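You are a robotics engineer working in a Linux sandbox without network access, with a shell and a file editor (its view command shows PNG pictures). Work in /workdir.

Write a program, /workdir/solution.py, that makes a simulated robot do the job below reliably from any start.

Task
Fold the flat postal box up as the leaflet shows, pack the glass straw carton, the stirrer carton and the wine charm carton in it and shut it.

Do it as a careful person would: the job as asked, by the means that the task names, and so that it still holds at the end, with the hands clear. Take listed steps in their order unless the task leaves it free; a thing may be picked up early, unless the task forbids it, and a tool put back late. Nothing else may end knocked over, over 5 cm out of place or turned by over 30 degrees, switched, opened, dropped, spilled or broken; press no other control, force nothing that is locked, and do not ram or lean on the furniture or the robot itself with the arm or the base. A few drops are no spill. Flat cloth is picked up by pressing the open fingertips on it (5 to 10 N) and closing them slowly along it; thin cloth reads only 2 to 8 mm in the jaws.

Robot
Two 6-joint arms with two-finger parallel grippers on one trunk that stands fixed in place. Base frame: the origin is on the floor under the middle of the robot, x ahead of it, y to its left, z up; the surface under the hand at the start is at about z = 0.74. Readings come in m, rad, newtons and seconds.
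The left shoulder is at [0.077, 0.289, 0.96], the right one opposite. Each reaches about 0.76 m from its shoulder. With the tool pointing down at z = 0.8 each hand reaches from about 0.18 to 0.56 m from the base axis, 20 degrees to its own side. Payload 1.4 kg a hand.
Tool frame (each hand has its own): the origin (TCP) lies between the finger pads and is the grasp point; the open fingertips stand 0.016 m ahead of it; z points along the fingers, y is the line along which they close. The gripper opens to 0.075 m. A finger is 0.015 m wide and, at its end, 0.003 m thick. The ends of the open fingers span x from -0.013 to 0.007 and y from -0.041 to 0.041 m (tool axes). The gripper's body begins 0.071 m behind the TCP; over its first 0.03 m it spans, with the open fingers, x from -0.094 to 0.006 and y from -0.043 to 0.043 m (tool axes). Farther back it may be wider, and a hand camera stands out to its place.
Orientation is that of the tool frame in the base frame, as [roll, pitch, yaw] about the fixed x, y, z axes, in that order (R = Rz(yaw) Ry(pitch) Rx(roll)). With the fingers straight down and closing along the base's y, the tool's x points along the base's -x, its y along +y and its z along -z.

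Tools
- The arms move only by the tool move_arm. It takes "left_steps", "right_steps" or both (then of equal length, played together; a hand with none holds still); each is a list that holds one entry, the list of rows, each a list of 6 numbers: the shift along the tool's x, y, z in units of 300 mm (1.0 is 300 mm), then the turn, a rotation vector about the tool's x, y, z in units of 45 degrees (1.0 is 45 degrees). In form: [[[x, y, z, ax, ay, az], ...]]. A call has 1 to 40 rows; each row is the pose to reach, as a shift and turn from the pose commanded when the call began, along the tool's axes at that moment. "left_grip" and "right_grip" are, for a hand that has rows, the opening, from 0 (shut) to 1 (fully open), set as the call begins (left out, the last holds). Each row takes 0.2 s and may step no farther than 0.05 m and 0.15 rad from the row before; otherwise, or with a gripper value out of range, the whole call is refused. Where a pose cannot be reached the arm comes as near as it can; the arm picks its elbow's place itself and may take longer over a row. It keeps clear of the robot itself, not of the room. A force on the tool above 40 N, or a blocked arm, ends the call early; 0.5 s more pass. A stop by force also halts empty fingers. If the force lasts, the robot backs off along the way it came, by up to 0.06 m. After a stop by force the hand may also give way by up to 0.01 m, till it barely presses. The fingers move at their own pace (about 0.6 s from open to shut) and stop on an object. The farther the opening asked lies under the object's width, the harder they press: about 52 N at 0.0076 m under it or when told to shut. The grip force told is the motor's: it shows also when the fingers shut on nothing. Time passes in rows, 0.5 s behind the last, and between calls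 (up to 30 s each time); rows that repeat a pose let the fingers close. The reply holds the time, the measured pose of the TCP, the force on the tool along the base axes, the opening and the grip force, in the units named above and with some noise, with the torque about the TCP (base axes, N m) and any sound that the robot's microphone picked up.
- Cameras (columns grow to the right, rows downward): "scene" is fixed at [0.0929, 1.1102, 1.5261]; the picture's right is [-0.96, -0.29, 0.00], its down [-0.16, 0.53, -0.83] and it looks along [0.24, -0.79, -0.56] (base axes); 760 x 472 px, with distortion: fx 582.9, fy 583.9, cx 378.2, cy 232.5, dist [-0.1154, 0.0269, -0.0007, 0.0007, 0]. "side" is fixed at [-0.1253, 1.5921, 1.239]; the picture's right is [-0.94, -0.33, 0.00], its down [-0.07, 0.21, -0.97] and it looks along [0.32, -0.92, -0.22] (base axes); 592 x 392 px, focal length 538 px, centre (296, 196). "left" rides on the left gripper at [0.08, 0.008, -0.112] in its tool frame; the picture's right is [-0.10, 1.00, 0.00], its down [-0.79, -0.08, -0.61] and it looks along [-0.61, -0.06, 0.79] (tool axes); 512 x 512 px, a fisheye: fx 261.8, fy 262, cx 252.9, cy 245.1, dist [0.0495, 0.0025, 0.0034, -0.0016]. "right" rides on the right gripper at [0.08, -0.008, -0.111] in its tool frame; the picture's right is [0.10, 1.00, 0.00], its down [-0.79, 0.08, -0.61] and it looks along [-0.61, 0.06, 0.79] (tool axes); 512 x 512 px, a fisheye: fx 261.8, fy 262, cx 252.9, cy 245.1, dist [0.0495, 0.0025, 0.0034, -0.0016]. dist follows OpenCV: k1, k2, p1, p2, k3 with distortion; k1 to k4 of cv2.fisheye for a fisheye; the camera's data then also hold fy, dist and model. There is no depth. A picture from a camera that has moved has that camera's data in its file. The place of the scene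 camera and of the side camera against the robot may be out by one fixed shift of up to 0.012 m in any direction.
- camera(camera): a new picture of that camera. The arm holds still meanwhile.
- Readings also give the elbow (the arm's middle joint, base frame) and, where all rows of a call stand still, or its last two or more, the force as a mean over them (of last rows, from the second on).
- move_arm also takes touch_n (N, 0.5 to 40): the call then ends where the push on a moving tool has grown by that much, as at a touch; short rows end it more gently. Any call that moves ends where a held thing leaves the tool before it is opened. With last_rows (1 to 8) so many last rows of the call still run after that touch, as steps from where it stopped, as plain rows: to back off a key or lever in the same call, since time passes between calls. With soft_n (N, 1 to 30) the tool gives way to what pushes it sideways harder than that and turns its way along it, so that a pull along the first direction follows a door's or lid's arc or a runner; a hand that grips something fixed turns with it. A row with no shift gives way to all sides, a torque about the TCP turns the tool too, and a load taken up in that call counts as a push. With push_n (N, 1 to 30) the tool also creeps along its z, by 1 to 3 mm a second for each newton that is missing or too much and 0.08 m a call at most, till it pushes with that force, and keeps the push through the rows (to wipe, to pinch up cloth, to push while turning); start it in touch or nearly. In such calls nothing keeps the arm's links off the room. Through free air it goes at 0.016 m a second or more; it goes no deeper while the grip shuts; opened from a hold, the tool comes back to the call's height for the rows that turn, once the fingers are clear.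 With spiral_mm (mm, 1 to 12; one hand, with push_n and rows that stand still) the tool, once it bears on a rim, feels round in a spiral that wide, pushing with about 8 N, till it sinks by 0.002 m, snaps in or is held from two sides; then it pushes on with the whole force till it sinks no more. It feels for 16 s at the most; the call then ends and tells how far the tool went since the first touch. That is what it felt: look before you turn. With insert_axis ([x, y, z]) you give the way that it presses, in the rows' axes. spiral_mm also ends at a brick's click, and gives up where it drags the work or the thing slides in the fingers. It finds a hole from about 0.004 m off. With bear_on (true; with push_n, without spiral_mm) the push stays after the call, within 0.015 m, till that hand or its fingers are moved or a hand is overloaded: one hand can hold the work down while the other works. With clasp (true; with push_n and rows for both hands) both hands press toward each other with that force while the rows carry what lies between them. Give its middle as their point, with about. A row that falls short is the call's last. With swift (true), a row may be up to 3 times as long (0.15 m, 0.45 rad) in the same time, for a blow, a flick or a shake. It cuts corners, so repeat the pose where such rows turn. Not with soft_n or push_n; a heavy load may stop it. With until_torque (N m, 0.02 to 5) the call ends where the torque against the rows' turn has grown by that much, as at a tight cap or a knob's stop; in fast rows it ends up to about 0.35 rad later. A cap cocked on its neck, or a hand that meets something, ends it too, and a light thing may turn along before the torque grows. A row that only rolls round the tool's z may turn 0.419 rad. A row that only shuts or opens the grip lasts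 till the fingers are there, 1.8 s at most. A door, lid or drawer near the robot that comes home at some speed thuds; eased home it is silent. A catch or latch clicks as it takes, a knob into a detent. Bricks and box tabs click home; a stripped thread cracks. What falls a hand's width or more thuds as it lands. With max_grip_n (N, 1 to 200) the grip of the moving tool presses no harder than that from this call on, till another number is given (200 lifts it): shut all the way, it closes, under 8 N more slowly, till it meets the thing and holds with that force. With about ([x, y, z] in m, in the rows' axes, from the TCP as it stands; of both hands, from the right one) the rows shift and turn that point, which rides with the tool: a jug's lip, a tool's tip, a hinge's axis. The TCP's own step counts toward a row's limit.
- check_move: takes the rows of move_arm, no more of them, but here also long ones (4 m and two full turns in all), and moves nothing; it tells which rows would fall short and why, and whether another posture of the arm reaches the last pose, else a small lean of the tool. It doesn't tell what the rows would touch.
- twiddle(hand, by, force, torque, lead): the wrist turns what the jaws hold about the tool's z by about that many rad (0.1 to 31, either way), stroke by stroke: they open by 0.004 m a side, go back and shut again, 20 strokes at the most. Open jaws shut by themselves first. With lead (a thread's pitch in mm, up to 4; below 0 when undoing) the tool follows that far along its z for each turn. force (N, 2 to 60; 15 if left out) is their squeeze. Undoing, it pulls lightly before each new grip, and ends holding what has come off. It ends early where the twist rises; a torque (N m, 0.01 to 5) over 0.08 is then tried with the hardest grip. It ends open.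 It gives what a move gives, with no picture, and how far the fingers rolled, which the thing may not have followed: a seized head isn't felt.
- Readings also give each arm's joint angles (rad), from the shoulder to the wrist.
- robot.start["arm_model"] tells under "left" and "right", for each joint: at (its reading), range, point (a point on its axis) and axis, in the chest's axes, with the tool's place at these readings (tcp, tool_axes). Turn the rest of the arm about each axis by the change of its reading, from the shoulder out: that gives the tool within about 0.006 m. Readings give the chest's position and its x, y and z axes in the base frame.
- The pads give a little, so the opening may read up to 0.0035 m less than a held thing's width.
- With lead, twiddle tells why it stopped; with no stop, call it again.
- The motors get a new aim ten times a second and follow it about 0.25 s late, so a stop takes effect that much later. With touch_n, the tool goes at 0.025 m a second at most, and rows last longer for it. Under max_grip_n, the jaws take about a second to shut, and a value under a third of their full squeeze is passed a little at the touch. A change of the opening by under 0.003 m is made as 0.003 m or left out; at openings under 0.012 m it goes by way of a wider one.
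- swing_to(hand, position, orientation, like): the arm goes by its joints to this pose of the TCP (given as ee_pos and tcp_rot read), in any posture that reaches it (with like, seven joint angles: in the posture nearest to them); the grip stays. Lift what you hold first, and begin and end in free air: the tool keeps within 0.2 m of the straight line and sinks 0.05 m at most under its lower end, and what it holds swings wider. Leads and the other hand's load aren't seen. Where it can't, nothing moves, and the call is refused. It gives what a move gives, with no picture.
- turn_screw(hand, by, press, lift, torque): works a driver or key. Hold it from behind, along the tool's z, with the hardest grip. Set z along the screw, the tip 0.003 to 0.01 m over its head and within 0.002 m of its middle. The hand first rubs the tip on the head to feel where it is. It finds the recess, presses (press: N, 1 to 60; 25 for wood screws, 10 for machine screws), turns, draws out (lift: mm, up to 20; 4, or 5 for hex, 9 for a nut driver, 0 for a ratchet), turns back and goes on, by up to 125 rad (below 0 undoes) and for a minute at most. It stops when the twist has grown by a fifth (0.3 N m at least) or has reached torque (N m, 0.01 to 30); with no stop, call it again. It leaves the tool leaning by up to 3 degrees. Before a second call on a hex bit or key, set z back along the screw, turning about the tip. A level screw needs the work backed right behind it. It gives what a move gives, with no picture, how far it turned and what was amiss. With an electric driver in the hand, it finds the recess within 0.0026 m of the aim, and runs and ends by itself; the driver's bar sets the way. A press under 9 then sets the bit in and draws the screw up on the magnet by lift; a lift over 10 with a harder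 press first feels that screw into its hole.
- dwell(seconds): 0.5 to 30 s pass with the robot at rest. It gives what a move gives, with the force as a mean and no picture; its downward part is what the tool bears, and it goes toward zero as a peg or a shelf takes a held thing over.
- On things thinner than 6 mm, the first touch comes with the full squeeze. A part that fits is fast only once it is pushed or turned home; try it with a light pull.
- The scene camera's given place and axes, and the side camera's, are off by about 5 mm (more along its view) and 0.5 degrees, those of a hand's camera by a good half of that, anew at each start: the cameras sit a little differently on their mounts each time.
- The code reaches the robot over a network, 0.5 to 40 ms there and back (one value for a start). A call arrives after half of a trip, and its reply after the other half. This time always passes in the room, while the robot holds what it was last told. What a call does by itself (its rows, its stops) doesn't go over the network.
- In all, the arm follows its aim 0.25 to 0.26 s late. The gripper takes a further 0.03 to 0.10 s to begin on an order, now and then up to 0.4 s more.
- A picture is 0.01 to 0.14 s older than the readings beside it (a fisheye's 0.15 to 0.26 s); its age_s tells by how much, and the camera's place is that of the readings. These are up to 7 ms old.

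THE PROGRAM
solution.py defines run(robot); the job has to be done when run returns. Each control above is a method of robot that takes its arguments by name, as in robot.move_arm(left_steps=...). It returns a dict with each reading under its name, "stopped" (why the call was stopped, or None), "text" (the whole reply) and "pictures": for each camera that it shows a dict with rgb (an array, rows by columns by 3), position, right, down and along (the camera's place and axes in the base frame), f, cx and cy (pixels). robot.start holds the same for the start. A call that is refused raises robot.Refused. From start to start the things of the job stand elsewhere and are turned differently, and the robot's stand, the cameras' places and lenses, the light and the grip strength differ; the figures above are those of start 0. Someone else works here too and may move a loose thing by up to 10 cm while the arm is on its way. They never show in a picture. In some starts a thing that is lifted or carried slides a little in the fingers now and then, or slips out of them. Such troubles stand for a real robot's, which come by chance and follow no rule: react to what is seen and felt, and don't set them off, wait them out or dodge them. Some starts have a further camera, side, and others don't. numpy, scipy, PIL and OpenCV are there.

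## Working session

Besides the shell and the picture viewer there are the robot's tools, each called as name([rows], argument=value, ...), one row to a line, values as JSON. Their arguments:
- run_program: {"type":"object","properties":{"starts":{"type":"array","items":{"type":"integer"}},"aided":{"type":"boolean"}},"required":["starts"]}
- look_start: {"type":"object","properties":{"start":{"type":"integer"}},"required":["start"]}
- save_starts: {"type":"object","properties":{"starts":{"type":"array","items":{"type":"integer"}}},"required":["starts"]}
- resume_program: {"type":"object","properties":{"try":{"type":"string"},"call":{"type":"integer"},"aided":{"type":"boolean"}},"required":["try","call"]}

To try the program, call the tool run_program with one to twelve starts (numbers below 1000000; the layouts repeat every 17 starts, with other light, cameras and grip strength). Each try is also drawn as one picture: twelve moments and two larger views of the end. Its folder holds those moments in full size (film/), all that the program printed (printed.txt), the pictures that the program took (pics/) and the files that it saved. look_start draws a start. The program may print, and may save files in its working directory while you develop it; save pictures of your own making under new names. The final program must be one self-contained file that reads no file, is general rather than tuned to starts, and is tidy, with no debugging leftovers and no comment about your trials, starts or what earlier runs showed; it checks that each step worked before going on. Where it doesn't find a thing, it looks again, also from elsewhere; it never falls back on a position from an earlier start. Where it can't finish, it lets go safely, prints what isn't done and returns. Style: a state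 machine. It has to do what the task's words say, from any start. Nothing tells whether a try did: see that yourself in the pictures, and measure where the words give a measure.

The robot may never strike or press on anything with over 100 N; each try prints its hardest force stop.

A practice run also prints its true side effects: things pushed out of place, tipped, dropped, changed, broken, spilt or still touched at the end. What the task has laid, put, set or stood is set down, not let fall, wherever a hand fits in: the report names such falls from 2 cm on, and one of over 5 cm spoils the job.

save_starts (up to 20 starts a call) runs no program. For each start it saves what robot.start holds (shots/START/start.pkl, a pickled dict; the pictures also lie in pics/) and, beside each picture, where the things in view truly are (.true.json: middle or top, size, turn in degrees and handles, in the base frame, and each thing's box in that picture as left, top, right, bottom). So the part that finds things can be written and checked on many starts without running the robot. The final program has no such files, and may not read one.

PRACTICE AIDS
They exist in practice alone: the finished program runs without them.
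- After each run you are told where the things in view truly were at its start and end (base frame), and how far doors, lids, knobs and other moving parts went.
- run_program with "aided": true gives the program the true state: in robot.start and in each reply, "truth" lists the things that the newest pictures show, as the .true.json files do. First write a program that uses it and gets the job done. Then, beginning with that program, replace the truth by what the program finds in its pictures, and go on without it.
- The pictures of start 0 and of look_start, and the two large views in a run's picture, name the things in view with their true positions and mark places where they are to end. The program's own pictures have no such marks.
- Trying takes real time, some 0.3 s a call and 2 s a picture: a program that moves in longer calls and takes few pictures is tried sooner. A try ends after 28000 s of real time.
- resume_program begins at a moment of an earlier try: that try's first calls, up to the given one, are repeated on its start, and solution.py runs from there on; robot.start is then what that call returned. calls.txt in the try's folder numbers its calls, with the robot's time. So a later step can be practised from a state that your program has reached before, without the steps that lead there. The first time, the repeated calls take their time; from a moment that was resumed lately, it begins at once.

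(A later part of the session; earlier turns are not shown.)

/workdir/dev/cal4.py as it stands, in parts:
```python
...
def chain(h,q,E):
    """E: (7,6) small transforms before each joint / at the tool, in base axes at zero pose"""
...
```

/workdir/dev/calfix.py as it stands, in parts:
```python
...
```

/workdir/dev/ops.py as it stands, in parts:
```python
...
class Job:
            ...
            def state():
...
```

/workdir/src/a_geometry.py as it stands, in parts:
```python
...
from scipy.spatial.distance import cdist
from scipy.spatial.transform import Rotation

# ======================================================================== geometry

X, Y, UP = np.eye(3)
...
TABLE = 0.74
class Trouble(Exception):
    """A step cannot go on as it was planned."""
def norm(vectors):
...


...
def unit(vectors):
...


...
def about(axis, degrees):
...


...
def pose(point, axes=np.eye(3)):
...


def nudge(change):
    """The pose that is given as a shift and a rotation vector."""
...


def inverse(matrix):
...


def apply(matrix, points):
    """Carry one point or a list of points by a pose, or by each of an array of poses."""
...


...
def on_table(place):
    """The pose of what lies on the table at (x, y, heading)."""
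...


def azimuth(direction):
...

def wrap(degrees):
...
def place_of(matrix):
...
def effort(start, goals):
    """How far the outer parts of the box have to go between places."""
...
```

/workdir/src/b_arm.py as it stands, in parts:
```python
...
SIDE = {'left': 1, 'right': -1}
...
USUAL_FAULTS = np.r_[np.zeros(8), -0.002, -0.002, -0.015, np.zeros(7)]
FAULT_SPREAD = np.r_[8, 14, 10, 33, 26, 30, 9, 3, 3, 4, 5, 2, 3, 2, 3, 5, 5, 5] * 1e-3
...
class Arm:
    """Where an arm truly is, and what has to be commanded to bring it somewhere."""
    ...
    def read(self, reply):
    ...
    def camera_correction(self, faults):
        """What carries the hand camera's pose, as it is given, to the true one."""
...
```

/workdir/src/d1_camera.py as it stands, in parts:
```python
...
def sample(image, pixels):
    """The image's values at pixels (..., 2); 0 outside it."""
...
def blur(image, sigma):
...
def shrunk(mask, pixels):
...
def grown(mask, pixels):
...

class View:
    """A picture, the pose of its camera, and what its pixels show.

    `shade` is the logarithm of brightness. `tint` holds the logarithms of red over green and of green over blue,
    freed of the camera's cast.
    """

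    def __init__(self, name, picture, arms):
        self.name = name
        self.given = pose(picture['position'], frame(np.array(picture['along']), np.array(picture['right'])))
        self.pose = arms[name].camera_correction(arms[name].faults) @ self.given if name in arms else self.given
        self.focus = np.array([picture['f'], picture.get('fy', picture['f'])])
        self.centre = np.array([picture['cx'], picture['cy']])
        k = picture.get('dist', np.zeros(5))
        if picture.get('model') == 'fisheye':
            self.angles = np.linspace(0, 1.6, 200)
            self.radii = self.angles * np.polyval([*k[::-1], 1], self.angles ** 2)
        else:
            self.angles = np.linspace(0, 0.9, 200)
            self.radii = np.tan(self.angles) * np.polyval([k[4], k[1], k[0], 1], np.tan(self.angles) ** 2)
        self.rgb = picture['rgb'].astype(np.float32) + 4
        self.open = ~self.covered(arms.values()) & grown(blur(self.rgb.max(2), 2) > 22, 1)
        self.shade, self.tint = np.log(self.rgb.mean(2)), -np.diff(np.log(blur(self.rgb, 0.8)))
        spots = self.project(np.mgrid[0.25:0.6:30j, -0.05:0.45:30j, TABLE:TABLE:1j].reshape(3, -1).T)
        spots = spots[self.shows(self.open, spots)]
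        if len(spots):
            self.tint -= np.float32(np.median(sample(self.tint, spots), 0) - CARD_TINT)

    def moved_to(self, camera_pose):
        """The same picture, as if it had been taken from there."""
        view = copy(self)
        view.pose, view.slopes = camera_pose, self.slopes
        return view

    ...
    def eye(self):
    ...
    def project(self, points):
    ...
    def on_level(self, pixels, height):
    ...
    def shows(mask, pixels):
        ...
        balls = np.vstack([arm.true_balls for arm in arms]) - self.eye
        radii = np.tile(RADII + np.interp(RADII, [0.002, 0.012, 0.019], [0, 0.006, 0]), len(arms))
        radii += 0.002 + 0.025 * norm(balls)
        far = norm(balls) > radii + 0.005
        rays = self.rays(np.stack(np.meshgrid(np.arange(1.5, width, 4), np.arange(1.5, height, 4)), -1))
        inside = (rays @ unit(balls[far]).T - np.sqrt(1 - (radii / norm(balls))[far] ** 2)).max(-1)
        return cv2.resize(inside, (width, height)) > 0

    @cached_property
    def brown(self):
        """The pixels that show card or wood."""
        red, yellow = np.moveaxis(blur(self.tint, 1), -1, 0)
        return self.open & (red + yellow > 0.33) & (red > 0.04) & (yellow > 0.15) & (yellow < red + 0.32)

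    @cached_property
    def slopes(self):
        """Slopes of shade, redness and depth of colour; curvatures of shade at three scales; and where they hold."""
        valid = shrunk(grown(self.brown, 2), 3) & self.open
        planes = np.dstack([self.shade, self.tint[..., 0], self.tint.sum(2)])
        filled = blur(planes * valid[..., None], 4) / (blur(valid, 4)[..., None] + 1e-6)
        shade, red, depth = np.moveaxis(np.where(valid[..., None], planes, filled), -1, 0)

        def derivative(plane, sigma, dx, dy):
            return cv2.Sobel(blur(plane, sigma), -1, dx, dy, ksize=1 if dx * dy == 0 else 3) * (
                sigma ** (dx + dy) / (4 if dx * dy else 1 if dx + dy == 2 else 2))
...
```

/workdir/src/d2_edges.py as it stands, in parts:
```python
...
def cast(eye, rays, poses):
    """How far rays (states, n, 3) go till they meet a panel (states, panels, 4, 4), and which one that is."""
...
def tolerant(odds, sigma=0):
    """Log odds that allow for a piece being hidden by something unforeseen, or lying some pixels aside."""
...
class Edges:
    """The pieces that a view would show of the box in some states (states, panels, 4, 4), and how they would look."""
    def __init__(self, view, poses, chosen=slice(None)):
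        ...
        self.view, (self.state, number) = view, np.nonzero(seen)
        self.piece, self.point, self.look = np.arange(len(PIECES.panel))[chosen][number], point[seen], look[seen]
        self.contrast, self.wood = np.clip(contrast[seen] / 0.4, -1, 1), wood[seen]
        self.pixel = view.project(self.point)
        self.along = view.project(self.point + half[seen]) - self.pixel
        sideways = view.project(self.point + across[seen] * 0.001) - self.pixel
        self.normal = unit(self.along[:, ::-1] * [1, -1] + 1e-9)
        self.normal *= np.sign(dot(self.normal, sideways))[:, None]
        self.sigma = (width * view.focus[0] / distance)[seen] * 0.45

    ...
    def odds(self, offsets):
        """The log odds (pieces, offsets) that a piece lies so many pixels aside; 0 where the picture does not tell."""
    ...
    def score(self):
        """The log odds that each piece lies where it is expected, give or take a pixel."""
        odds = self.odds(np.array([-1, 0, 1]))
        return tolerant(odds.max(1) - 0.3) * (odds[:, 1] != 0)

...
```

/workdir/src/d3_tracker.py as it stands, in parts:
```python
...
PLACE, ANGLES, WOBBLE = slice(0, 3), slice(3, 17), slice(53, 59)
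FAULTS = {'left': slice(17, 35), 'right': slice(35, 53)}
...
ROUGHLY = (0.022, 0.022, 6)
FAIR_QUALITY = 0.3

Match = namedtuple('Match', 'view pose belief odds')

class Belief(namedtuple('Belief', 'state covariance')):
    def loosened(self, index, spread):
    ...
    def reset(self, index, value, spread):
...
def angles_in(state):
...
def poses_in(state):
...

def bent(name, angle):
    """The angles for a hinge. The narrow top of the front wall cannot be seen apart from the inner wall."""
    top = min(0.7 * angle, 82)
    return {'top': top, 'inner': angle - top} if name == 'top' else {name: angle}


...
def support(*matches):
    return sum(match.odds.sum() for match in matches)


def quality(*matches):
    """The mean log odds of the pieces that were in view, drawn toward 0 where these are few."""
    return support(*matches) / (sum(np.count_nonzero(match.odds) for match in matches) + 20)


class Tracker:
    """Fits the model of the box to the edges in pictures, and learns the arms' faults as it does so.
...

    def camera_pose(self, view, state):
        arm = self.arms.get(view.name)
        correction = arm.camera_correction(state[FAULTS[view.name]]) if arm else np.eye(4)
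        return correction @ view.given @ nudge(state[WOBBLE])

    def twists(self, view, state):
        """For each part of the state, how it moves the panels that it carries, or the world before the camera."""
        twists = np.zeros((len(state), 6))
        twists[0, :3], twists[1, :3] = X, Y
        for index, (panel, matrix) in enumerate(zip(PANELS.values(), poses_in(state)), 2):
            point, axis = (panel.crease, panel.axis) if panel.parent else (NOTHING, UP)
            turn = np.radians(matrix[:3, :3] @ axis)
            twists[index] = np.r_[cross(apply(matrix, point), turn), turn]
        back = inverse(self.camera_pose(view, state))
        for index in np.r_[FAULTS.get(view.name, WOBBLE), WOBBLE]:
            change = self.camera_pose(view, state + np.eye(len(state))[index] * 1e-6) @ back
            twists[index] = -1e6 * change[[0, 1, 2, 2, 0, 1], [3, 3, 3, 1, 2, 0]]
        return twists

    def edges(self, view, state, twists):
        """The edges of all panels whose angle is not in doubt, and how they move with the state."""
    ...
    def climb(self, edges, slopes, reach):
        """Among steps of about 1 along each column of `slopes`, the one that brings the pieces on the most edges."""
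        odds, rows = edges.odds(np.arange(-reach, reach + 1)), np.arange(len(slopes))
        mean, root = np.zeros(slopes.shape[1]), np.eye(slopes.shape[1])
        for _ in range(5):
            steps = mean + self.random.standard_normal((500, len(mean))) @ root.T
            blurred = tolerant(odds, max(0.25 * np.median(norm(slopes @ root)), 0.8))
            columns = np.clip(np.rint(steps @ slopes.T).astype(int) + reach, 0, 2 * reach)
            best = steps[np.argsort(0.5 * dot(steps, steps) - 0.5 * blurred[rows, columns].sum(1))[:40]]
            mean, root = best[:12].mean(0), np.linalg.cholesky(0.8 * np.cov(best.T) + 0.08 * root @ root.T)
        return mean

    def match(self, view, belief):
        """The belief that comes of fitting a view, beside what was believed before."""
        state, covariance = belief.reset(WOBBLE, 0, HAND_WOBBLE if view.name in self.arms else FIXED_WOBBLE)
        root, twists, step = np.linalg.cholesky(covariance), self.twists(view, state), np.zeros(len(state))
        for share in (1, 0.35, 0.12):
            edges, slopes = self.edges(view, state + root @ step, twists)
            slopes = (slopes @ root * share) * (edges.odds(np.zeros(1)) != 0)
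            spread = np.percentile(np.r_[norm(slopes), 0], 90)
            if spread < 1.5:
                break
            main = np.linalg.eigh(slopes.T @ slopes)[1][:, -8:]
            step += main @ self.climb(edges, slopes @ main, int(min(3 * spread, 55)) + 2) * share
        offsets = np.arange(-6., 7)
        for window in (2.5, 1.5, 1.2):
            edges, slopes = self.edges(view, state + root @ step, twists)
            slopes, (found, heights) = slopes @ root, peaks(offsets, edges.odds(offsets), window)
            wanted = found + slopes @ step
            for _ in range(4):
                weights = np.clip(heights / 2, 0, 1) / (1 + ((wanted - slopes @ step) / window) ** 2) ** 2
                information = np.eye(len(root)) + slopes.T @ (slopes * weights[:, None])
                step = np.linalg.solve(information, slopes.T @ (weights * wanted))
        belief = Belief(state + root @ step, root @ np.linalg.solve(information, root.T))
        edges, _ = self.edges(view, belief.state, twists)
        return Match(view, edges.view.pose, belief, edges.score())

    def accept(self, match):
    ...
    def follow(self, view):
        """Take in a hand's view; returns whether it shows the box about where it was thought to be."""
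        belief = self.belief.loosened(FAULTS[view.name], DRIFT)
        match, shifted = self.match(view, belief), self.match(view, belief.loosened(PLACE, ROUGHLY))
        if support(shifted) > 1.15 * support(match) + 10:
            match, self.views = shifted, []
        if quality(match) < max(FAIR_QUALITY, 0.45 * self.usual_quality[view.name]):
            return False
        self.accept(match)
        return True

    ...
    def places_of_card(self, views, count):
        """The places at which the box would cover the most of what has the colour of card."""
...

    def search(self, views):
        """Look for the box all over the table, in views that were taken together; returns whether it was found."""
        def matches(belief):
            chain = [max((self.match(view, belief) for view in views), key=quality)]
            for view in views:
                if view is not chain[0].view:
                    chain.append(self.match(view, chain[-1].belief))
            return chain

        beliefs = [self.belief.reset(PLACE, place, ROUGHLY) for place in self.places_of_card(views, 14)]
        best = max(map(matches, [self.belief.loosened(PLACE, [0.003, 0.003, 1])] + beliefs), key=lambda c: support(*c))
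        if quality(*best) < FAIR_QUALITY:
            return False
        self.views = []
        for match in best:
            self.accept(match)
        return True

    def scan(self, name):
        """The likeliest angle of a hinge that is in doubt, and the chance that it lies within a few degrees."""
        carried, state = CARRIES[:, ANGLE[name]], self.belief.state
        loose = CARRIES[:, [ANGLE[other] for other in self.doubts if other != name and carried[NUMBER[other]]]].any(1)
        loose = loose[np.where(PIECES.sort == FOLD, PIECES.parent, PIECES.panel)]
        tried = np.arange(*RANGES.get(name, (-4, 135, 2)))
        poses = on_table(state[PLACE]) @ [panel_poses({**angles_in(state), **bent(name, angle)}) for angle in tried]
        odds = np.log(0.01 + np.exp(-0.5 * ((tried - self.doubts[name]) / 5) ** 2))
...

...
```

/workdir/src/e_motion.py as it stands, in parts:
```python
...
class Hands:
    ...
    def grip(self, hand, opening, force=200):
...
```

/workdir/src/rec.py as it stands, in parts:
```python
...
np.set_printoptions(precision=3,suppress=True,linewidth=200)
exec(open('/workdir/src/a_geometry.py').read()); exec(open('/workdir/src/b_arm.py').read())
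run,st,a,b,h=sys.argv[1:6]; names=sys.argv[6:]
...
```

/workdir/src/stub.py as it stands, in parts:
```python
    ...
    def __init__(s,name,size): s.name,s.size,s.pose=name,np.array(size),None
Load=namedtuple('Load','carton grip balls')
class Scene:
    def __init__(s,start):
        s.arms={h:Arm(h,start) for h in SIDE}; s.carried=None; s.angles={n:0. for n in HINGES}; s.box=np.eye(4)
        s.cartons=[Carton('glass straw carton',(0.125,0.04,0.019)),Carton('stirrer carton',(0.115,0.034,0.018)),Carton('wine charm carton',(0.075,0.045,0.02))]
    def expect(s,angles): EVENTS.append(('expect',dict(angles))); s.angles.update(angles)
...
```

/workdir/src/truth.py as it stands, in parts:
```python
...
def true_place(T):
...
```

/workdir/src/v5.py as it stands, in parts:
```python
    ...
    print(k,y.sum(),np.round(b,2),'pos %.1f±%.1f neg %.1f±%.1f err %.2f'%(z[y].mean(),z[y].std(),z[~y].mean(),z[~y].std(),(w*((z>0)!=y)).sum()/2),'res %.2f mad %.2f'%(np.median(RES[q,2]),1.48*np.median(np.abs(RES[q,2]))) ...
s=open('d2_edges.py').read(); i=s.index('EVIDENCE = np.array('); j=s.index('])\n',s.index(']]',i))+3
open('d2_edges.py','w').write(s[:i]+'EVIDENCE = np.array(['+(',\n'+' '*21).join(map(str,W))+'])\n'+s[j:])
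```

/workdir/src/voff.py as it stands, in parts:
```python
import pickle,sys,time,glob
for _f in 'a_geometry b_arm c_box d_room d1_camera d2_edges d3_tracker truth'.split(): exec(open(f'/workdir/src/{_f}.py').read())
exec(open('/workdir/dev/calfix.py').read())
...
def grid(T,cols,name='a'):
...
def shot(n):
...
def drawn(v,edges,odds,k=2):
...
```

View /workdir/v/a.png

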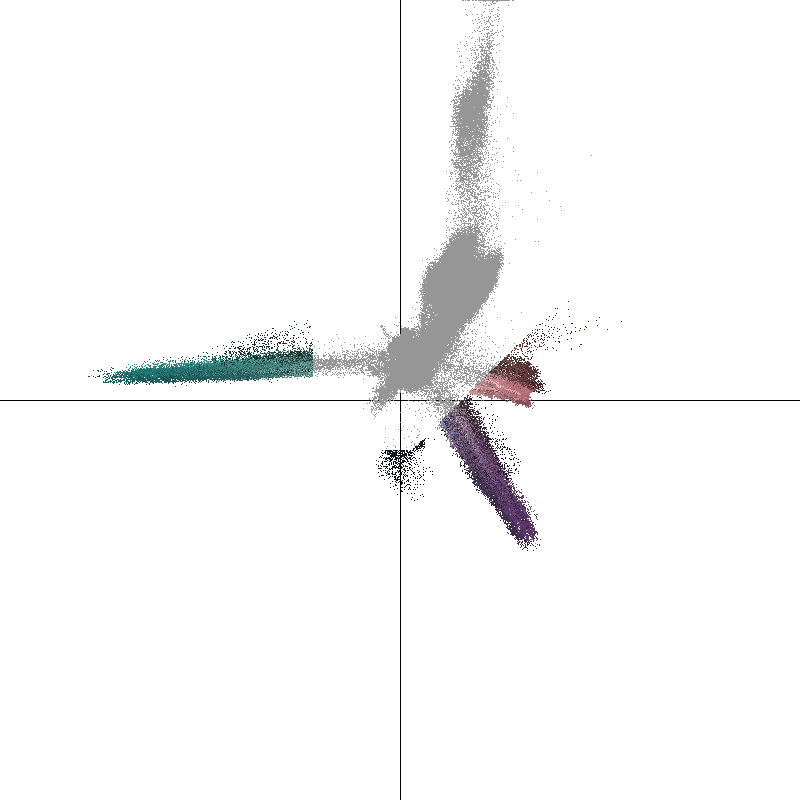

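```bash
cd /workdir/src; cat > d_room.py <<'E'


# ======================================================================== what stands round the box

CELL, CORNER = 0.01, np.array([-0.1, -0.8, TABLE])
CELLS = CORNER + (np.moveaxis(np.indices((110, 170, 32)), 0, -1) + 0.5) * CELL
COLUMNS, LEVELS = CELLS[:, :, 0], CELLS[0, 0, :, 2] - TABLE
BODY = (CELLS[..., 0] < 0.165) & (np.abs(CELLS[..., 1]) < 0.515) & (np.abs(CELLS[..., 2] - 0.862) < 0.048)


class Room:
    """How far each place over the table is from the robot's body and from the things on the table."""

    def __init__(self, heights, edge):
        """`heights` tells how high each column is filled; the table's near edge is x = edge[0] * y + edge[1]."""
        self.heights, self.edge = heights, edge
        self.distances = (ndimage.distance_transform_edt((LEVELS > heights[..., None]) & ~BODY) - 0.5) * CELL

    @classmethod
    def carved(cls, views):
        """The room that is left when all is cut away through which some view shows the table or the flat blank."""
        levels, heights = np.r_[0, LEVELS[2::2]], np.full(COLUMNS.shape[:2], np.inf)
        points = np.float32(COLUMNS[:, :, None] * [1, 1, 0] + np.multiply.outer(TABLE + levels, UP))
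        for view in views:
            free = view.shows(view.table, view.project(points))
            heights = np.minimum(heights, np.where(free, levels, np.inf).min(-1))
        bare, (x, y, _) = heights == 0, np.moveaxis(COLUMNS, -1, 0)
        rows = np.flatnonzero(bare.any(0) & (np.abs(y[0] - 0.1) < 0.5))
        if len(rows) < 20:
            raise Trouble('too little of the table is to be seen')
        edge = siegelslopes(x[bare.argmax(0)[rows], 0] - CELL, y[0, rows])[:2]
        heights = np.where(np.isinf(heights), np.where(x > 0.55, 1, 0.05), heights) * (x > np.polyval(edge, y))
        return cls(ndimage.grey_opening(heights, 4), edge)

    def with_tray(self, middle):
        """The pictures do not show how low the tray is, but the cartons that lie on it do."""
        on_tray = norm(COLUMNS[..., :2] - middle[:2]) < 0.17
        return Room(np.where(on_tray, np.minimum(self.heights, 0.027), self.heights), self.edge)

    def with_cartons(self, cartons):
        heights = self.heights
        for carton in cartons:
            under = (np.abs(apply(inverse(carton.pose), COLUMNS)) < carton.size / 2 + 0.005)[..., :2].all(-1)
            heights = np.maximum(heights, under * (carton.size[2] + 0.007))
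        return Room(heights, self.edge)

    def gaps(self, points):
        index = np.clip(((points - CORNER) / CELL).astype(int), 0, np.array(self.distances.shape) - 1)
        return self.distances[index[..., 0], index[..., 1], index[..., 2]]

    def behind_edge(self, points):
        return points[..., 0] - np.polyval(self.edge, points[..., 1])
E
python3 - <<'E'
s=open('a_geometry.py').read()
s=s.replace("from scipy.spatial.transform import Rotation\n","from scipy.spatial.transform import Rotation\nfrom scipy.stats import siegelslopes\n")
open('a_geometry.py','w').write(s)
s=open('d1_camera.py').read()
s=s.replace('''    @cached_property
    def slopes(self):''','''    @cached_property
    def table(self):
        """The pixels that surely show the table or the blank on it."""
        mask = shrunk(self.brown & (blur(self.tint.sum(2), 1.5) > 0.47), 1)
        pixels = np.stack(np.meshgrid(*map(np.arange, mask.shape[::-1])), -1)
        return large_patches(mask, 4000) & (self.rays(pixels)[..., 2] < -0.3)

    @cached_property
    def slopes(self):''').replace('''class View:''','''def patches(mask, least_area):
    """The connected parts of a mask, the largest first."""
    _, labels, sizes, _ = cv2.connectedComponentsWithStats(np.uint8(mask))
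    areas = sizes[1:, cv2.CC_STAT_AREA]
    return [labels == number + 1 for number in np.argsort(-areas)[:np.count_nonzero(areas >= least_area)]]


class View:''').replace("large_patches(mask, 4000) & (","np.any([mask & False] + patches(mask, 4000), 0) & (")
open('d1_camera.py','w').write('\n\n'+s)
E
cat > d4_scene.py <<'E'


# ======================================================================== the cartons

GREY_TINT = np.array([0.05, 0.15])
LYING_SPREAD = np.array([0.02, 0.02, 0.002, 0.002, 0.002, 0.3])
HELD_SPREAD = np.array([0.012, 0.001, 0.005, 0.01, 0.1, 0.01])
Sighting = namedtuple('Sighting', 'merit pose size')
Load = namedtuple('Load', 'carton grip balls')


def silhouette(size, eye):
    """Points on the outline of a block that stands on the origin, as it is seen from `eye`."""
    facing = np.array([-1, 1])[:, None] * (eye - size * UP / 2) > size / 2
    points = []
    for axis, a, b in product(range(3), (0, 1), (0, 1)):
        first, second = (axis + 1) % 3, (axis + 2) % 3
        if facing[a, first] != facing[b, second]:
            shares = np.linspace(-0.42, 0.42, int(size[axis] / 0.01) + 3)
            points += [np.roll([share, a - 0.5, b - 0.5], axis) for share in shares]
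    return (np.array(points) + UP / 2) * size


class Carton:
    """A carton is known by its hue. Its frame lies under its middle, with x along it."""

    def __init__(self, name, size, hues, slot):
        self.name, self.size, self.hues, self.slot = name, np.array(size), hues, slot
        self.pose, self.packed = None, False

    def patches(self, view):
        colour = view.tint - GREY_TINT
        hue = azimuth(np.moveaxis(colour, -1, 0)) % 360
        mask = view.open & (view.shade > 2.9) & (norm(colour) > 0.2) & (hue - self.hues[0]) % 360 < np.ptp(self.hues)
        mask = view.open & (view.shade > 2.9) & (norm(colour) > 0.2) & ((hue - self.hues[0]) % 360 < np.ptp(self.hues))
        return [ndimage.binary_fill_holes(patch) for patch in patches(shrunk(grown(shrunk(mask, 1), 4), 3), 60)[:3]]

    @staticmethod
    def fitted(view, patch, size, guess, spread, panels):
        """The pose near the guess at which a block's outline runs round the patch. The box's panels may hide it."""
        inside, outside = (cv2.distanceTransform(np.uint8(mask), cv2.DIST_L2, 5) for mask in (patch, ~patch))
        distances, free, step = blur(outside - inside, 1), shrunk(view.open, 2), np.zeros(6)
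        for window in (20, 10, 6, 4, 3, 2, 2):
            poses = np.array([guess @ nudge((step + change) * spread) for change in 0.04 * np.eye(7, 6, -1)])
            points = apply(poses, silhouette(size, apply(inverse(poses[0]), view.eye)))
            pixels, rays = view.project(points), points[:1] - view.eye
            seen = view.shows(free, pixels[0]) & (cast(view.eye, unit(rays), panels[None])[0] > norm(rays) - 0.008)[0]
            misses = sample(distances, pixels)
            slopes, weights = (misses[1:] - misses[0]) / 0.04, seen / (1 + (misses[0] / window) ** 2) ** 2
            step -= np.linalg.solve((slopes * weights) @ slopes.T + np.eye(6), (slopes * weights) @ misses[0] + step)
        hits = seen & (np.abs(misses[0]) < 2.5)
        return Sighting(hits.mean() - 0.5 * (seen & ~hits).mean(), guess @ nudge(step * spread), size)

    def sightings(self, view, panels):
        """How the carton might lie to show as it does: on its broad face, or on its narrow one."""
        length, (height, width) = self.size[0], sorted(self.size[1:])
        for patch, size in product(self.patches(view), np.array([[length, width, height], [length, height, width]])):
            spots = view.on_level(np.argwhere(patch)[:, ::-1], TABLE + 0.003 + 0.7 * size[2])
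            middle, (first, second), turn = cv2.minAreaRect(np.float32(spots[:, :2] * 1000))
            guess = pose(np.r_[middle, 3] / 1000 + UP * TABLE, about(UP, turn + 90 * (first < second)))
            if max(first, second) > 400 * length:
                sighting = self.fitted(view, patch, size, guess, LYING_SPREAD, panels)
                yield sighting._replace(merit=sighting.merit - 0.15 * (size[2] > height))


# ======================================================================== all that is known

class Scene:
    """The arms, the box, the cartons and the room round them, as far as they have been seen."""

    def __init__(self, start):
        self.arms = {hand: Arm(hand, start) for hand in SIDE}
        self.tracker, self.carried = Tracker(self.arms), None
        self.cartons = [Carton('glass straw carton', (0.125, 0.04, 0.019), (155, 210), (0.007, 0)),
                        Carton('stirrer carton', (0.115, 0.034, 0.018), (-90, -36), (0.003, -0.05)),
                        Carton('wine charm carton', (0.075, 0.045, 0.02), (-32, 25), (0.003, 0.054))]
        self.furniture = self.room = Room(np.where(COLUMNS[..., 0] > 0.6, 1, 0.05), (0, 0.2))

    @property
    def box(self):
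        return on_table(self.tracker.belief.state[PLACE])

    @property
    def angles(self):
        return angles_in(self.tracker.belief.state)

    @property
    def panels(self):
        return poses_in(self.tracker.belief.state)

    def find(self, carton, views, least_merit=0.4):
        """Place a carton where the best of the views shows it; returns whether any does."""
        sightings = [sighting for view in views for sighting in carton.sightings(view, self.panels)]
        merit, found, size = max(sightings, key=lambda sighting: sighting.merit, default=(0, None, None))
        if merit < least_merit:
            return False
        carton.pose, carton.size = on_table(place_of(found)), size
        carton.pose[2, 3] = found[2, 3]
        corners = apply(inverse(self.box) @ carton.pose, np.array(list(product((-1, 1), (-1, 1), [0]))) * size / 2)
        carton.packed = (np.abs(corners[:, :2]) < [0.076, 0.103]).all() and self.angles['front'] > 80
        return True

    def furnish(self, views):
        self.furniture = Room.carved(views)
        middles = [carton.pose[:3, 3] for carton in self.cartons if carton.pose is not None]
        if middles:
            self.furniture = self.furniture.with_tray(np.mean(middles, 0))
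        self.note_cartons()

    def note_cartons(self):
        carried = self.carried and self.carried.carton
        self.room = self.furniture.with_cartons(
            [carton for carton in self.cartons if carton.pose is not None and not carton.packed and carton is not carried])

    def pick_up(self, carton, grip):
        balls = np.array(list(product((-0.4, 0, 0.4), (-0.3, 0.3), [0.5]))) * carton.size
        self.carried = Load(carton, grip, apply(inverse(grip.tool), balls))
        self.note_cartons()
E
sed -i '/mask = view.open & (view.shade > 2.9) & (norm(colour) > 0.2) & (hue - self/d' d4_scene.py
sed -i 's/d3_tracker truth/d3_tracker d4_scene truth/' voff.py
cat > v15.py <<'E'
exec(open('/workdir/src/voff.py').read())
for n in eval(sys.argv[1]):
    st,tr=shot(n); sc=Scene(st); t=time.process_time()
    V=[View(c,st['pictures'][c],sc.arms) for c in ('scene','left','right')]; ok=sc.tracker.search(V); d=sc.tracker.belief.state[:3]-true_place(tr); d[2]=wrap(d[2]); out=''
    qs=[quality(sc.tracker.match(v,sc.tracker.belief)) for v in V]
    for c in sc.cartons:
        out+=' |'
        for v in V[::2]:
            S=list(c.sightings(v,sc.panels))
            if not S or c.name not in tr: out+=' -'; continue
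            s=max(S,key=lambda s:s.merit); T=tr[c.name]; out+=' %.2f:%.0f/%.0f'%(s.merit,norm(s.pose[:2,3]-T['centre'][:2])*1e3,(azimuth(s.pose[:3,0])-T['yaw']+90)%180-90)+'S'*int(s.size[2]>0.03)
    print(n,'ok' if ok else 'NO',np.round(d*[1e3,1e3,1]).astype(int),np.round(qs,1),out,'%.0fs'%(time.process_time()-t))
E
OMP_NUM_THREADS=1 OPENBLAS_NUM_THREADS=1 python3 v15.py "range(17)" > /tmp/o1 & OMP_NUM_THREADS=1 OPENBLAS_NUM_THREADS=1 python3 v15.py "range(100,120)" > /tmp/o2; wait; cat /tmp/o1 /tmp/o2
```

```text
0 ok [-1  2  0] [1.2 0.9 0.8]  | 0.88:8/1 -0.28:34/2S | 0.69:9/-0 1.00:1/0 | - 1.00:1/0 7s
1 ok [3 0 0] [1.3 0.8 0.8]  | 0.60:16/-2 1.00:2/-1 | 0.38:17/-6 1.00:2/-0 | - 1.00:3/0 7s
2 ok [2 1 0] [1.2 0.6 1.1]  | 1.00:9/1 0.60:14/0 | 1.00:10/1 0.84:16/-0 | 1.00:9/1 1.00:14/-0 6s
3 ok [ 1 -6 -1] [0.9 0.5 0.3]  | 0.65:12/3 - | 0.88:10/0 - | 1.00:10/-0 - 7s
4 ok [10  2  0] [ 1.1  0.5 -0.1]  | 1.00:26/2 - | 1.00:26/2 - | 1.00:23/1 0.05:46/-17 6s
5 ok [-4  0  0] [0.8 0.7 0.2]  | 0.46:4/-0 0.88:56/5 | - 1.00:55/4 | - 0.90:57/1 6s
6 ok [-9  2  1] [0.5 0.8 0.2]  | 0.49:3/0 0.62:5/-2 | 0.71:5/-1 0.28:9/4 | 1.00:5/-1 1.00:6/1 6s
7 ok [-2  6  0] [0.9 0.6 0.3]  | 0.92:4/1 - | 1.00:3/2 - | 1.00:4/0 - 6s
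8 ok [-8  0  0] [1.1 0.6 0.6]  | - 1.00:9/-1 | - 0.46:8/-1 | 0.68:28/1 0.66:11/-0 7s
9 ok [-1  2  0] [0.9 0.5 0.8]  | 0.40:7/2 1.00:1/-0 | 0.06:36/20 0.81:1/2 | 0.31:24/50 0.32:20/89 8s
10 ok [4 1 1] [1.  0.5 0.4]  | 0.77:20/1 - | 0.71:18/1 - | 0.32:25/-63 0.31:10/1 6s
11 ok [-1 -1  0] [0.6 0.8 0.9]  | - -0.19:24/-72 | - 0.88:12/-3 | 0.27:24/-85 1.00:7/-3 7s
12 ok [0 7 0] [1.1 0.9 0.6]  | 1.00:6/-0 0.45:9/-2 | - 0.94:7/0 | - 0.93:8/-0 6s
13 ok [-2  0  1] [0.6 0.6 0.6]  | - 0.27:66/90 | - 1.00:4/0 | 0.52:2/2 1.00:2/0 6s
14 ok [-12   2   1] [1.2 0.5 0.6]  | - 1.00:9/1 | 0.23:12/1 0.95:10/2 | 1.00:17/-1 1.00:11/0 6s
15 ok [3 1 0] [1.3 0.6 0.8]  | 1.00:7/-0 0.81:8/0 | 1.00:7/1 0.84:9/-3 | 1.00:6/0 0.48:6/6 6s
16 ok [-3 -3  0] [1.1 0.7 0.5]  | 0.65:19/5 - | 1.00:14/-1 -0.03:28/40 | 0.45:16/-55 1.00:5/1 6s
100 ok [-14  -2  -1] [0.6 0.7 0.1]  | 0.46:18/-4 - | - - | 0.25:22/90 -0.06:51/24 6s
101 ok [-7  3  0] [1.3 0.9 0.9]  | - 0.31:6/0 | - -0.04:27/19 | -0.34:748/2 0.52:13/0 6s
102 ok [-8  3  0] [1.5 0.3 1. ]  | 1.00:11/1 - | 1.00:9/2 1.00:6/1 | 1.00:9/1 1.00:5/1 7s
103 ok [6 6 0] [0.8 0.8 0.8]  | - 1.00:6/-3 | - 0.83:11/-3 | - 1.00:14/-3 7s
104 NO [-449 -145   -1] [ 0.7 -0.   0. ]  | 0.97:14/0 0.62:12/3 | 1.00:14/0 -0.12:59/25 | 1.00:12/1 -0.17:43/-59 7s
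105 ok [-7 -2  0] [0.7 0.7 0.5]  | - 1.00:12/0 | - -0.09:50/6 | - - 6s
106 ok [-4  4  0] [1.  0.6 0.9]  | 1.00:8/1 - | 1.00:7/1 - | 1.00:8/2 0.86:7/1 6s
107 ok [ 3 -1  0] [0.6 0.5 1.2]  | 0.35:12/-1 1.00:7/0 | - 0.84:8/2 | - 0.45:9/0 7s
108 ok [-7 -3  1] [0.9 0.6 0.3]  | - 0.74:2/-3 | - 0.38:1/1 | 0.14:21/-85 1.00:5/2 7s
109 ok [-1  1  0] [1.1 0.4 0.5]  | 1.00:6/2 0.57:9/-2 | 1.00:5/2 1.00:8/-1 | 1.00:6/-3 0.77:3/-1 7s
110 ok [-1 -1  0] [0.9 0.5 0.6]  | - 1.00:3/-0 | - 0.92:2/-1 | 0.32:12/2 1.00:3/-0 6s
111 ok [0 1 0] [0.7 0.9 0.6]  | - 1.00:1/0 | - 0.95:1/1 | - 0.68:3/-2 7s
112 ok [-1  7  0] [0.9 0.6 0.4]  | 1.00:8/-0 - | 1.00:5/-0 - | 1.00:6/2 -0.06:6/-36 6s
113 ok [-5  3  0] [ 0.7  0.6 -0.1]  | 0.87:7/-1 0.40:29/-3 | 0.94:8/-0 -0.15:13/-4S | 1.00:9/-2 1.00:28/-3 6s
114 ok [0 2 0] [0.9 0.2 0.6]  | 1.00:12/-1 0.62:7/-2 | - 1.00:3/-0 | - 1.00:3/0 6s
115 ok [-8  0  0] [0.6 0.5 0.6]  | - -0.05:50/90 | 0.42:18/-11 1.00:7/-0 | 1.00:27/-2 1.00:10/0 6s
116 ok [-7  2  0] [1.  0.6 0.8]  | - 0.97:5/-1 | - 1.00:5/-1 | - 0.80:8/-1 6s
117 ok [1 5 0] [1.3 0.7 0.9]  | 1.00:12/-0 0.59:10/2 | 0.85:12/1 1.00:13/-0 | 1.00:11/1 0.59:10/7 6s
118 ok [-3  0  1] [0.7 0.7 0.3]  | 0.83:5/-1 0.71:20/3 | 0.35:3/-4 -0.12:64/59 | - 0.97:23/-0 6s
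119 ok [-3  1  0] [1.6 0.9 1. ]  | 0.60:12/-0 1.00:4/0 | - 1.00:3/1 | - 0.89:3/1 6s
```

```bash
cd /workdir/src; python3 - <<'E'
s=open('d1_camera.py').read()
s=s.replace('''        self.name = name
''','''        self.name, self.arm = name, copy(arms.get(name))
''').replace("arms[name].camera_correction(arms[name].faults) @ self.given if name in arms else self.given","self.arm.camera_correction(self.arm.faults) @ self.given if self.arm else self.given")
open('d1_camera.py','w').write(s)
s=open('d3_tracker.py').read()
s=s.replace('''    def camera_pose(self, view, state):
        arm = self.arms.get(view.name)
        correction = arm.camera_correction(state[FAULTS[view.name]]) if arm else np.eye(4)
        return correction @ view.given @ nudge(state[WOBBLE])

''','').replace("self.camera_pose","camera_pose").replace('''def bent(''','''def camera_pose(view, state):
    correction = view.arm.camera_correction(state[FAULTS[view.name]]) if view.arm else np.eye(4)
    return correction @ view.given @ nudge(state[WOBBLE])


def bent(''').replace("if view.name in self.arms else","if view.arm else")
i=s.index('    def search(self'); j=s.index('    def scan(')
s=s[:i]+'''    def chain(self, views, belief):
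        """Matches of all the views, each of which builds on the better ones."""
        if not views:
            return []
        match = max((self.match(view, belief) for view in views), key=quality)
        others = [view for view in views if view is not match.view]
        return [match] + self.chain(others, match.belief if quality(match) > FAIR_QUALITY else belief)

    def adopt(self, matches):
        """Accept those of a chain that are good, if they are good enough to tell that this is the box."""
        if quality(matches[0]) < 2 * FAIR_QUALITY and quality(*matches) < FAIR_QUALITY:
            return False
        self.views = []
        for match in matches:
            if quality(match) > FAIR_QUALITY:
                self.accept(match)
        return True

    def search(self, views):
        """Look for the box all over the table; returns whether it was found."""
        beliefs = [self.belief.loosened(PLACE, [0.003, 0.003, 1])]
        beliefs += [self.belief.reset(PLACE, place, ROUGHLY) for place in self.places_of_card(views, 14)]
        return self.adopt(max((self.chain(views, belief) for belief in beliefs), key=lambda chain: support(*chain)))

    def calibrate(self, views):
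        """Work out the arms' faults anew, from views all round the box; returns whether they fit."""
        belief = self.belief.reset(PLACE, self.belief.state[PLACE], ROUGHLY)
        for index in FAULTS.values():
            belief = belief.reset(index, USUAL_FAULTS, FAULT_SPREAD)
        return self.adopt(self.chain(views, belief))

'''+s[j:]
open('d3_tracker.py','w').write(s)
E
cat > v16.py <<'E'
exec(open('/workdir/src/voff.py').read())
T=[]
for n in eval(sys.argv[1]):
    st,tr=shot(n); sc=Scene(st)
    V=[View(c,st['pictures'][c],sc.arms) for c in ('scene','left','right')]; ok=sc.tracker.search(V); d=sc.tracker.belief.state[:3]-true_place(tr); print(n,ok,d,[v.name for v in sc.tracker.views])
    for v in V[1:]:
        m=sc.tracker.match(v,sc.tracker.belief); v=v.moved_to(m.pose); e=Edges(v,poses_in(m.belief.state)[None]); T.append(drawn(v,e,e.score(),1)); print(quality(m))
grid(T,3)
E
python3 v16.py "(104,5,113)"
```

```text
104 False [-0.449 -0.145 -0.811] []
1.1257328747038686
0.0
5 True [-0.006 -0.    -0.063] ['scene', 'left']
0.6904086646970344
0.19554411909191088
113 True [ 0.016 -0.    -0.023] ['right', 'left', 'scene']
0.6418639920275157
0.28907236846089934
```

View /workdir/v/a.png

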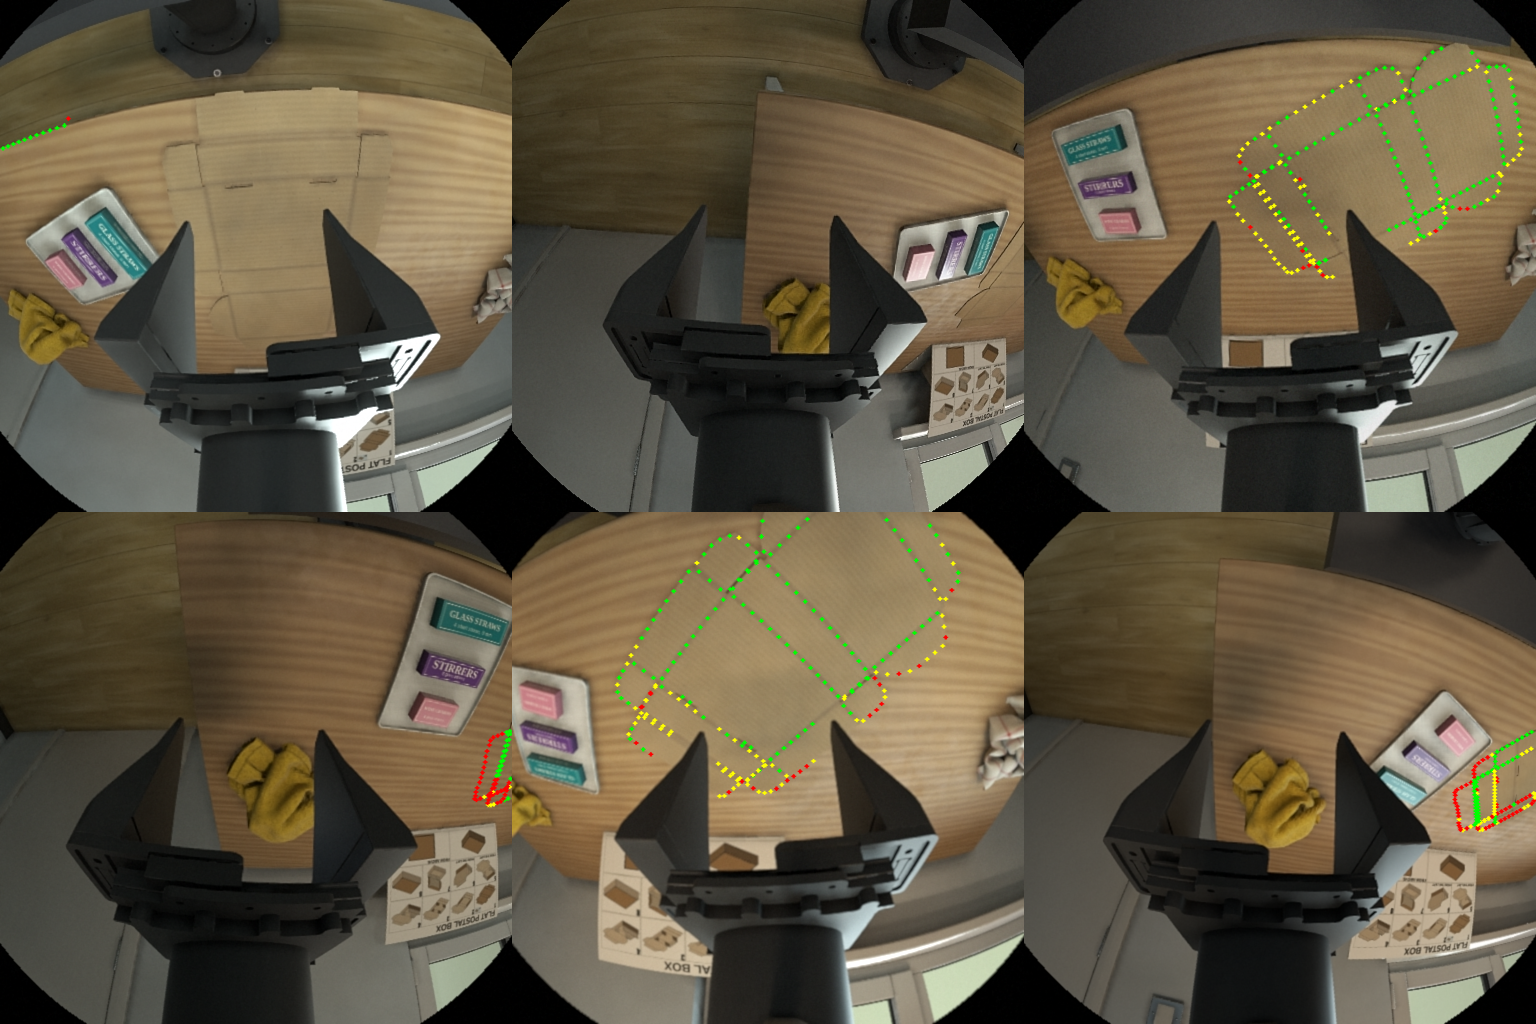

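```bash
cd /workdir/src; python3 - <<'E'
s=open('d2_edges.py').read()
s=s.replace('''        self.sigma = (width''','''        self.weight = np.minimum(norm(self.along) / 4.5, 1) * (sample(view.slopes, self.pixel)[:, -1] > 0.99)
        self.sigma = (width''').replace('''        odds = self.odds(np.array([-1, 0, 1]))
        return tolerant(odds.max(1) - 0.3) * (odds[:, 1] != 0)''','''        return tolerant(self.odds(np.array([-1, 0, 1])).max(1) - 0.3) * self.weight''')
open('d2_edges.py','w').write(s)
s=open('d3_tracker.py').read()
s=s.replace("'view pose belief odds'","'view pose belief support amount'").replace("0.5 * blurred[rows, columns].sum(1))","0.5 * blurred[rows, columns] @ edges.weight)").replace("(edges.odds(np.zeros(1)) != 0)","(edges.weight > 0)[:, None]")
s=s.replace("weights = np.clip(heights / 2, 0, 1) / (1","weights = edges.weight * np.clip(heights / 2, 0, 1) / (1").replace("belief, edges.score())","belief, edges.score().sum(), edges.weight.sum())")
s=s.replace("match.odds.sum() for","match.support for").replace("np.count_nonzero(match.odds) for","match.amount for").replace("support(shifted) > 1.15 * support(match) + 10","shifted.support > 1.15 * match.support + 10")
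s=s.replace("self.belief.loosened(PLACE, [0.003, 0.003, 1])]","self.belief.reset(PLACE, self.belief.state[PLACE], [0.005, 0.005, 1])]")
open('d3_tracker.py','w').write(s)
E
cat > v17.py <<'E'
exec(open('/workdir/src/voff.py').read())
T=[]
for n in eval(sys.argv[1]):
    st,tr=shot(n); sc=Scene(st)
    V=[View(c,st['pictures'][c],sc.arms) for c in ('scene','left','right')]; out=''
    for W in (V,V[:1],V[1:]):
        C=np.array(list(sc.tracker.places_of_card(W,40))); e=effort(true_place(tr),C); k=np.flatnonzero(e<0.045); out+=' %2d:%2.0f'%((k[0],e[k[0]]*1e3) if len(k) else (-1,0))
    print(n,out,end=' |')
    if len(T)<12 and n%3==2:
        for v in V[1:]:
            im=np.uint8(np.clip(v.rgb-4,0,255))[...,::-1].copy(); im[v.table]=im[v.table]//2+np.uint8([100,0,0]); T.append(cv2.resize(im,(384,384)))
grid(T,4)
E
python3 v17.py "list(range(100,120))+list(range(17))"
```

```text
100   0:25  0:29  3:31 |101   2:30  0:17 -1: 0 |102   0:16  0:21  0:16 |103   0:16  1:24  9:35 |104  -1: 0  1:35 -1: 0 |105   1:40  3:19  1:10 |106   1:21  1:26  4:24 |107   1:36  0:36  4:40 |108   1:16  0:16  1:16 |109   0:27  0:27  1:30 |110   1:24  1:11  0:24 |111   1: 6  1:16  1: 6 |112   3:31  1:31  1:37 |113   0:21  0:10 38:39 |114   0:31  1:31  0:30 |115   3:11  0:21  2:33 |116   1:31  1:17  9:31 |117  20:20 18:30  0:20 |118   1:12  1:12  4:44 |119   0:11  0:16  0:27 |0   0:16  1:17  0:16 |1   1:24  1:24  0:24 |2   1:12  0:18  1:40 |3   1:10  1:19  1:10 |4   2:38  1:21  1:29 |5   0:23  0:23  1:25 |6   1:16  1:22  2:16 |7   0:27  0:27  5:30 |8   0:25  1:33  1:25 |9   0:19  0:30  0:19 |10   2:37 24:44  1:37 |11   1:11  0:11  1:36 |12   0:19  0:19  2:18 |13   1:11  0:11  1:11 |14   1:17  1:17  6:16 |15   1:20  9:20  0:20 |16   0:12  1:12  2:12 |
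```

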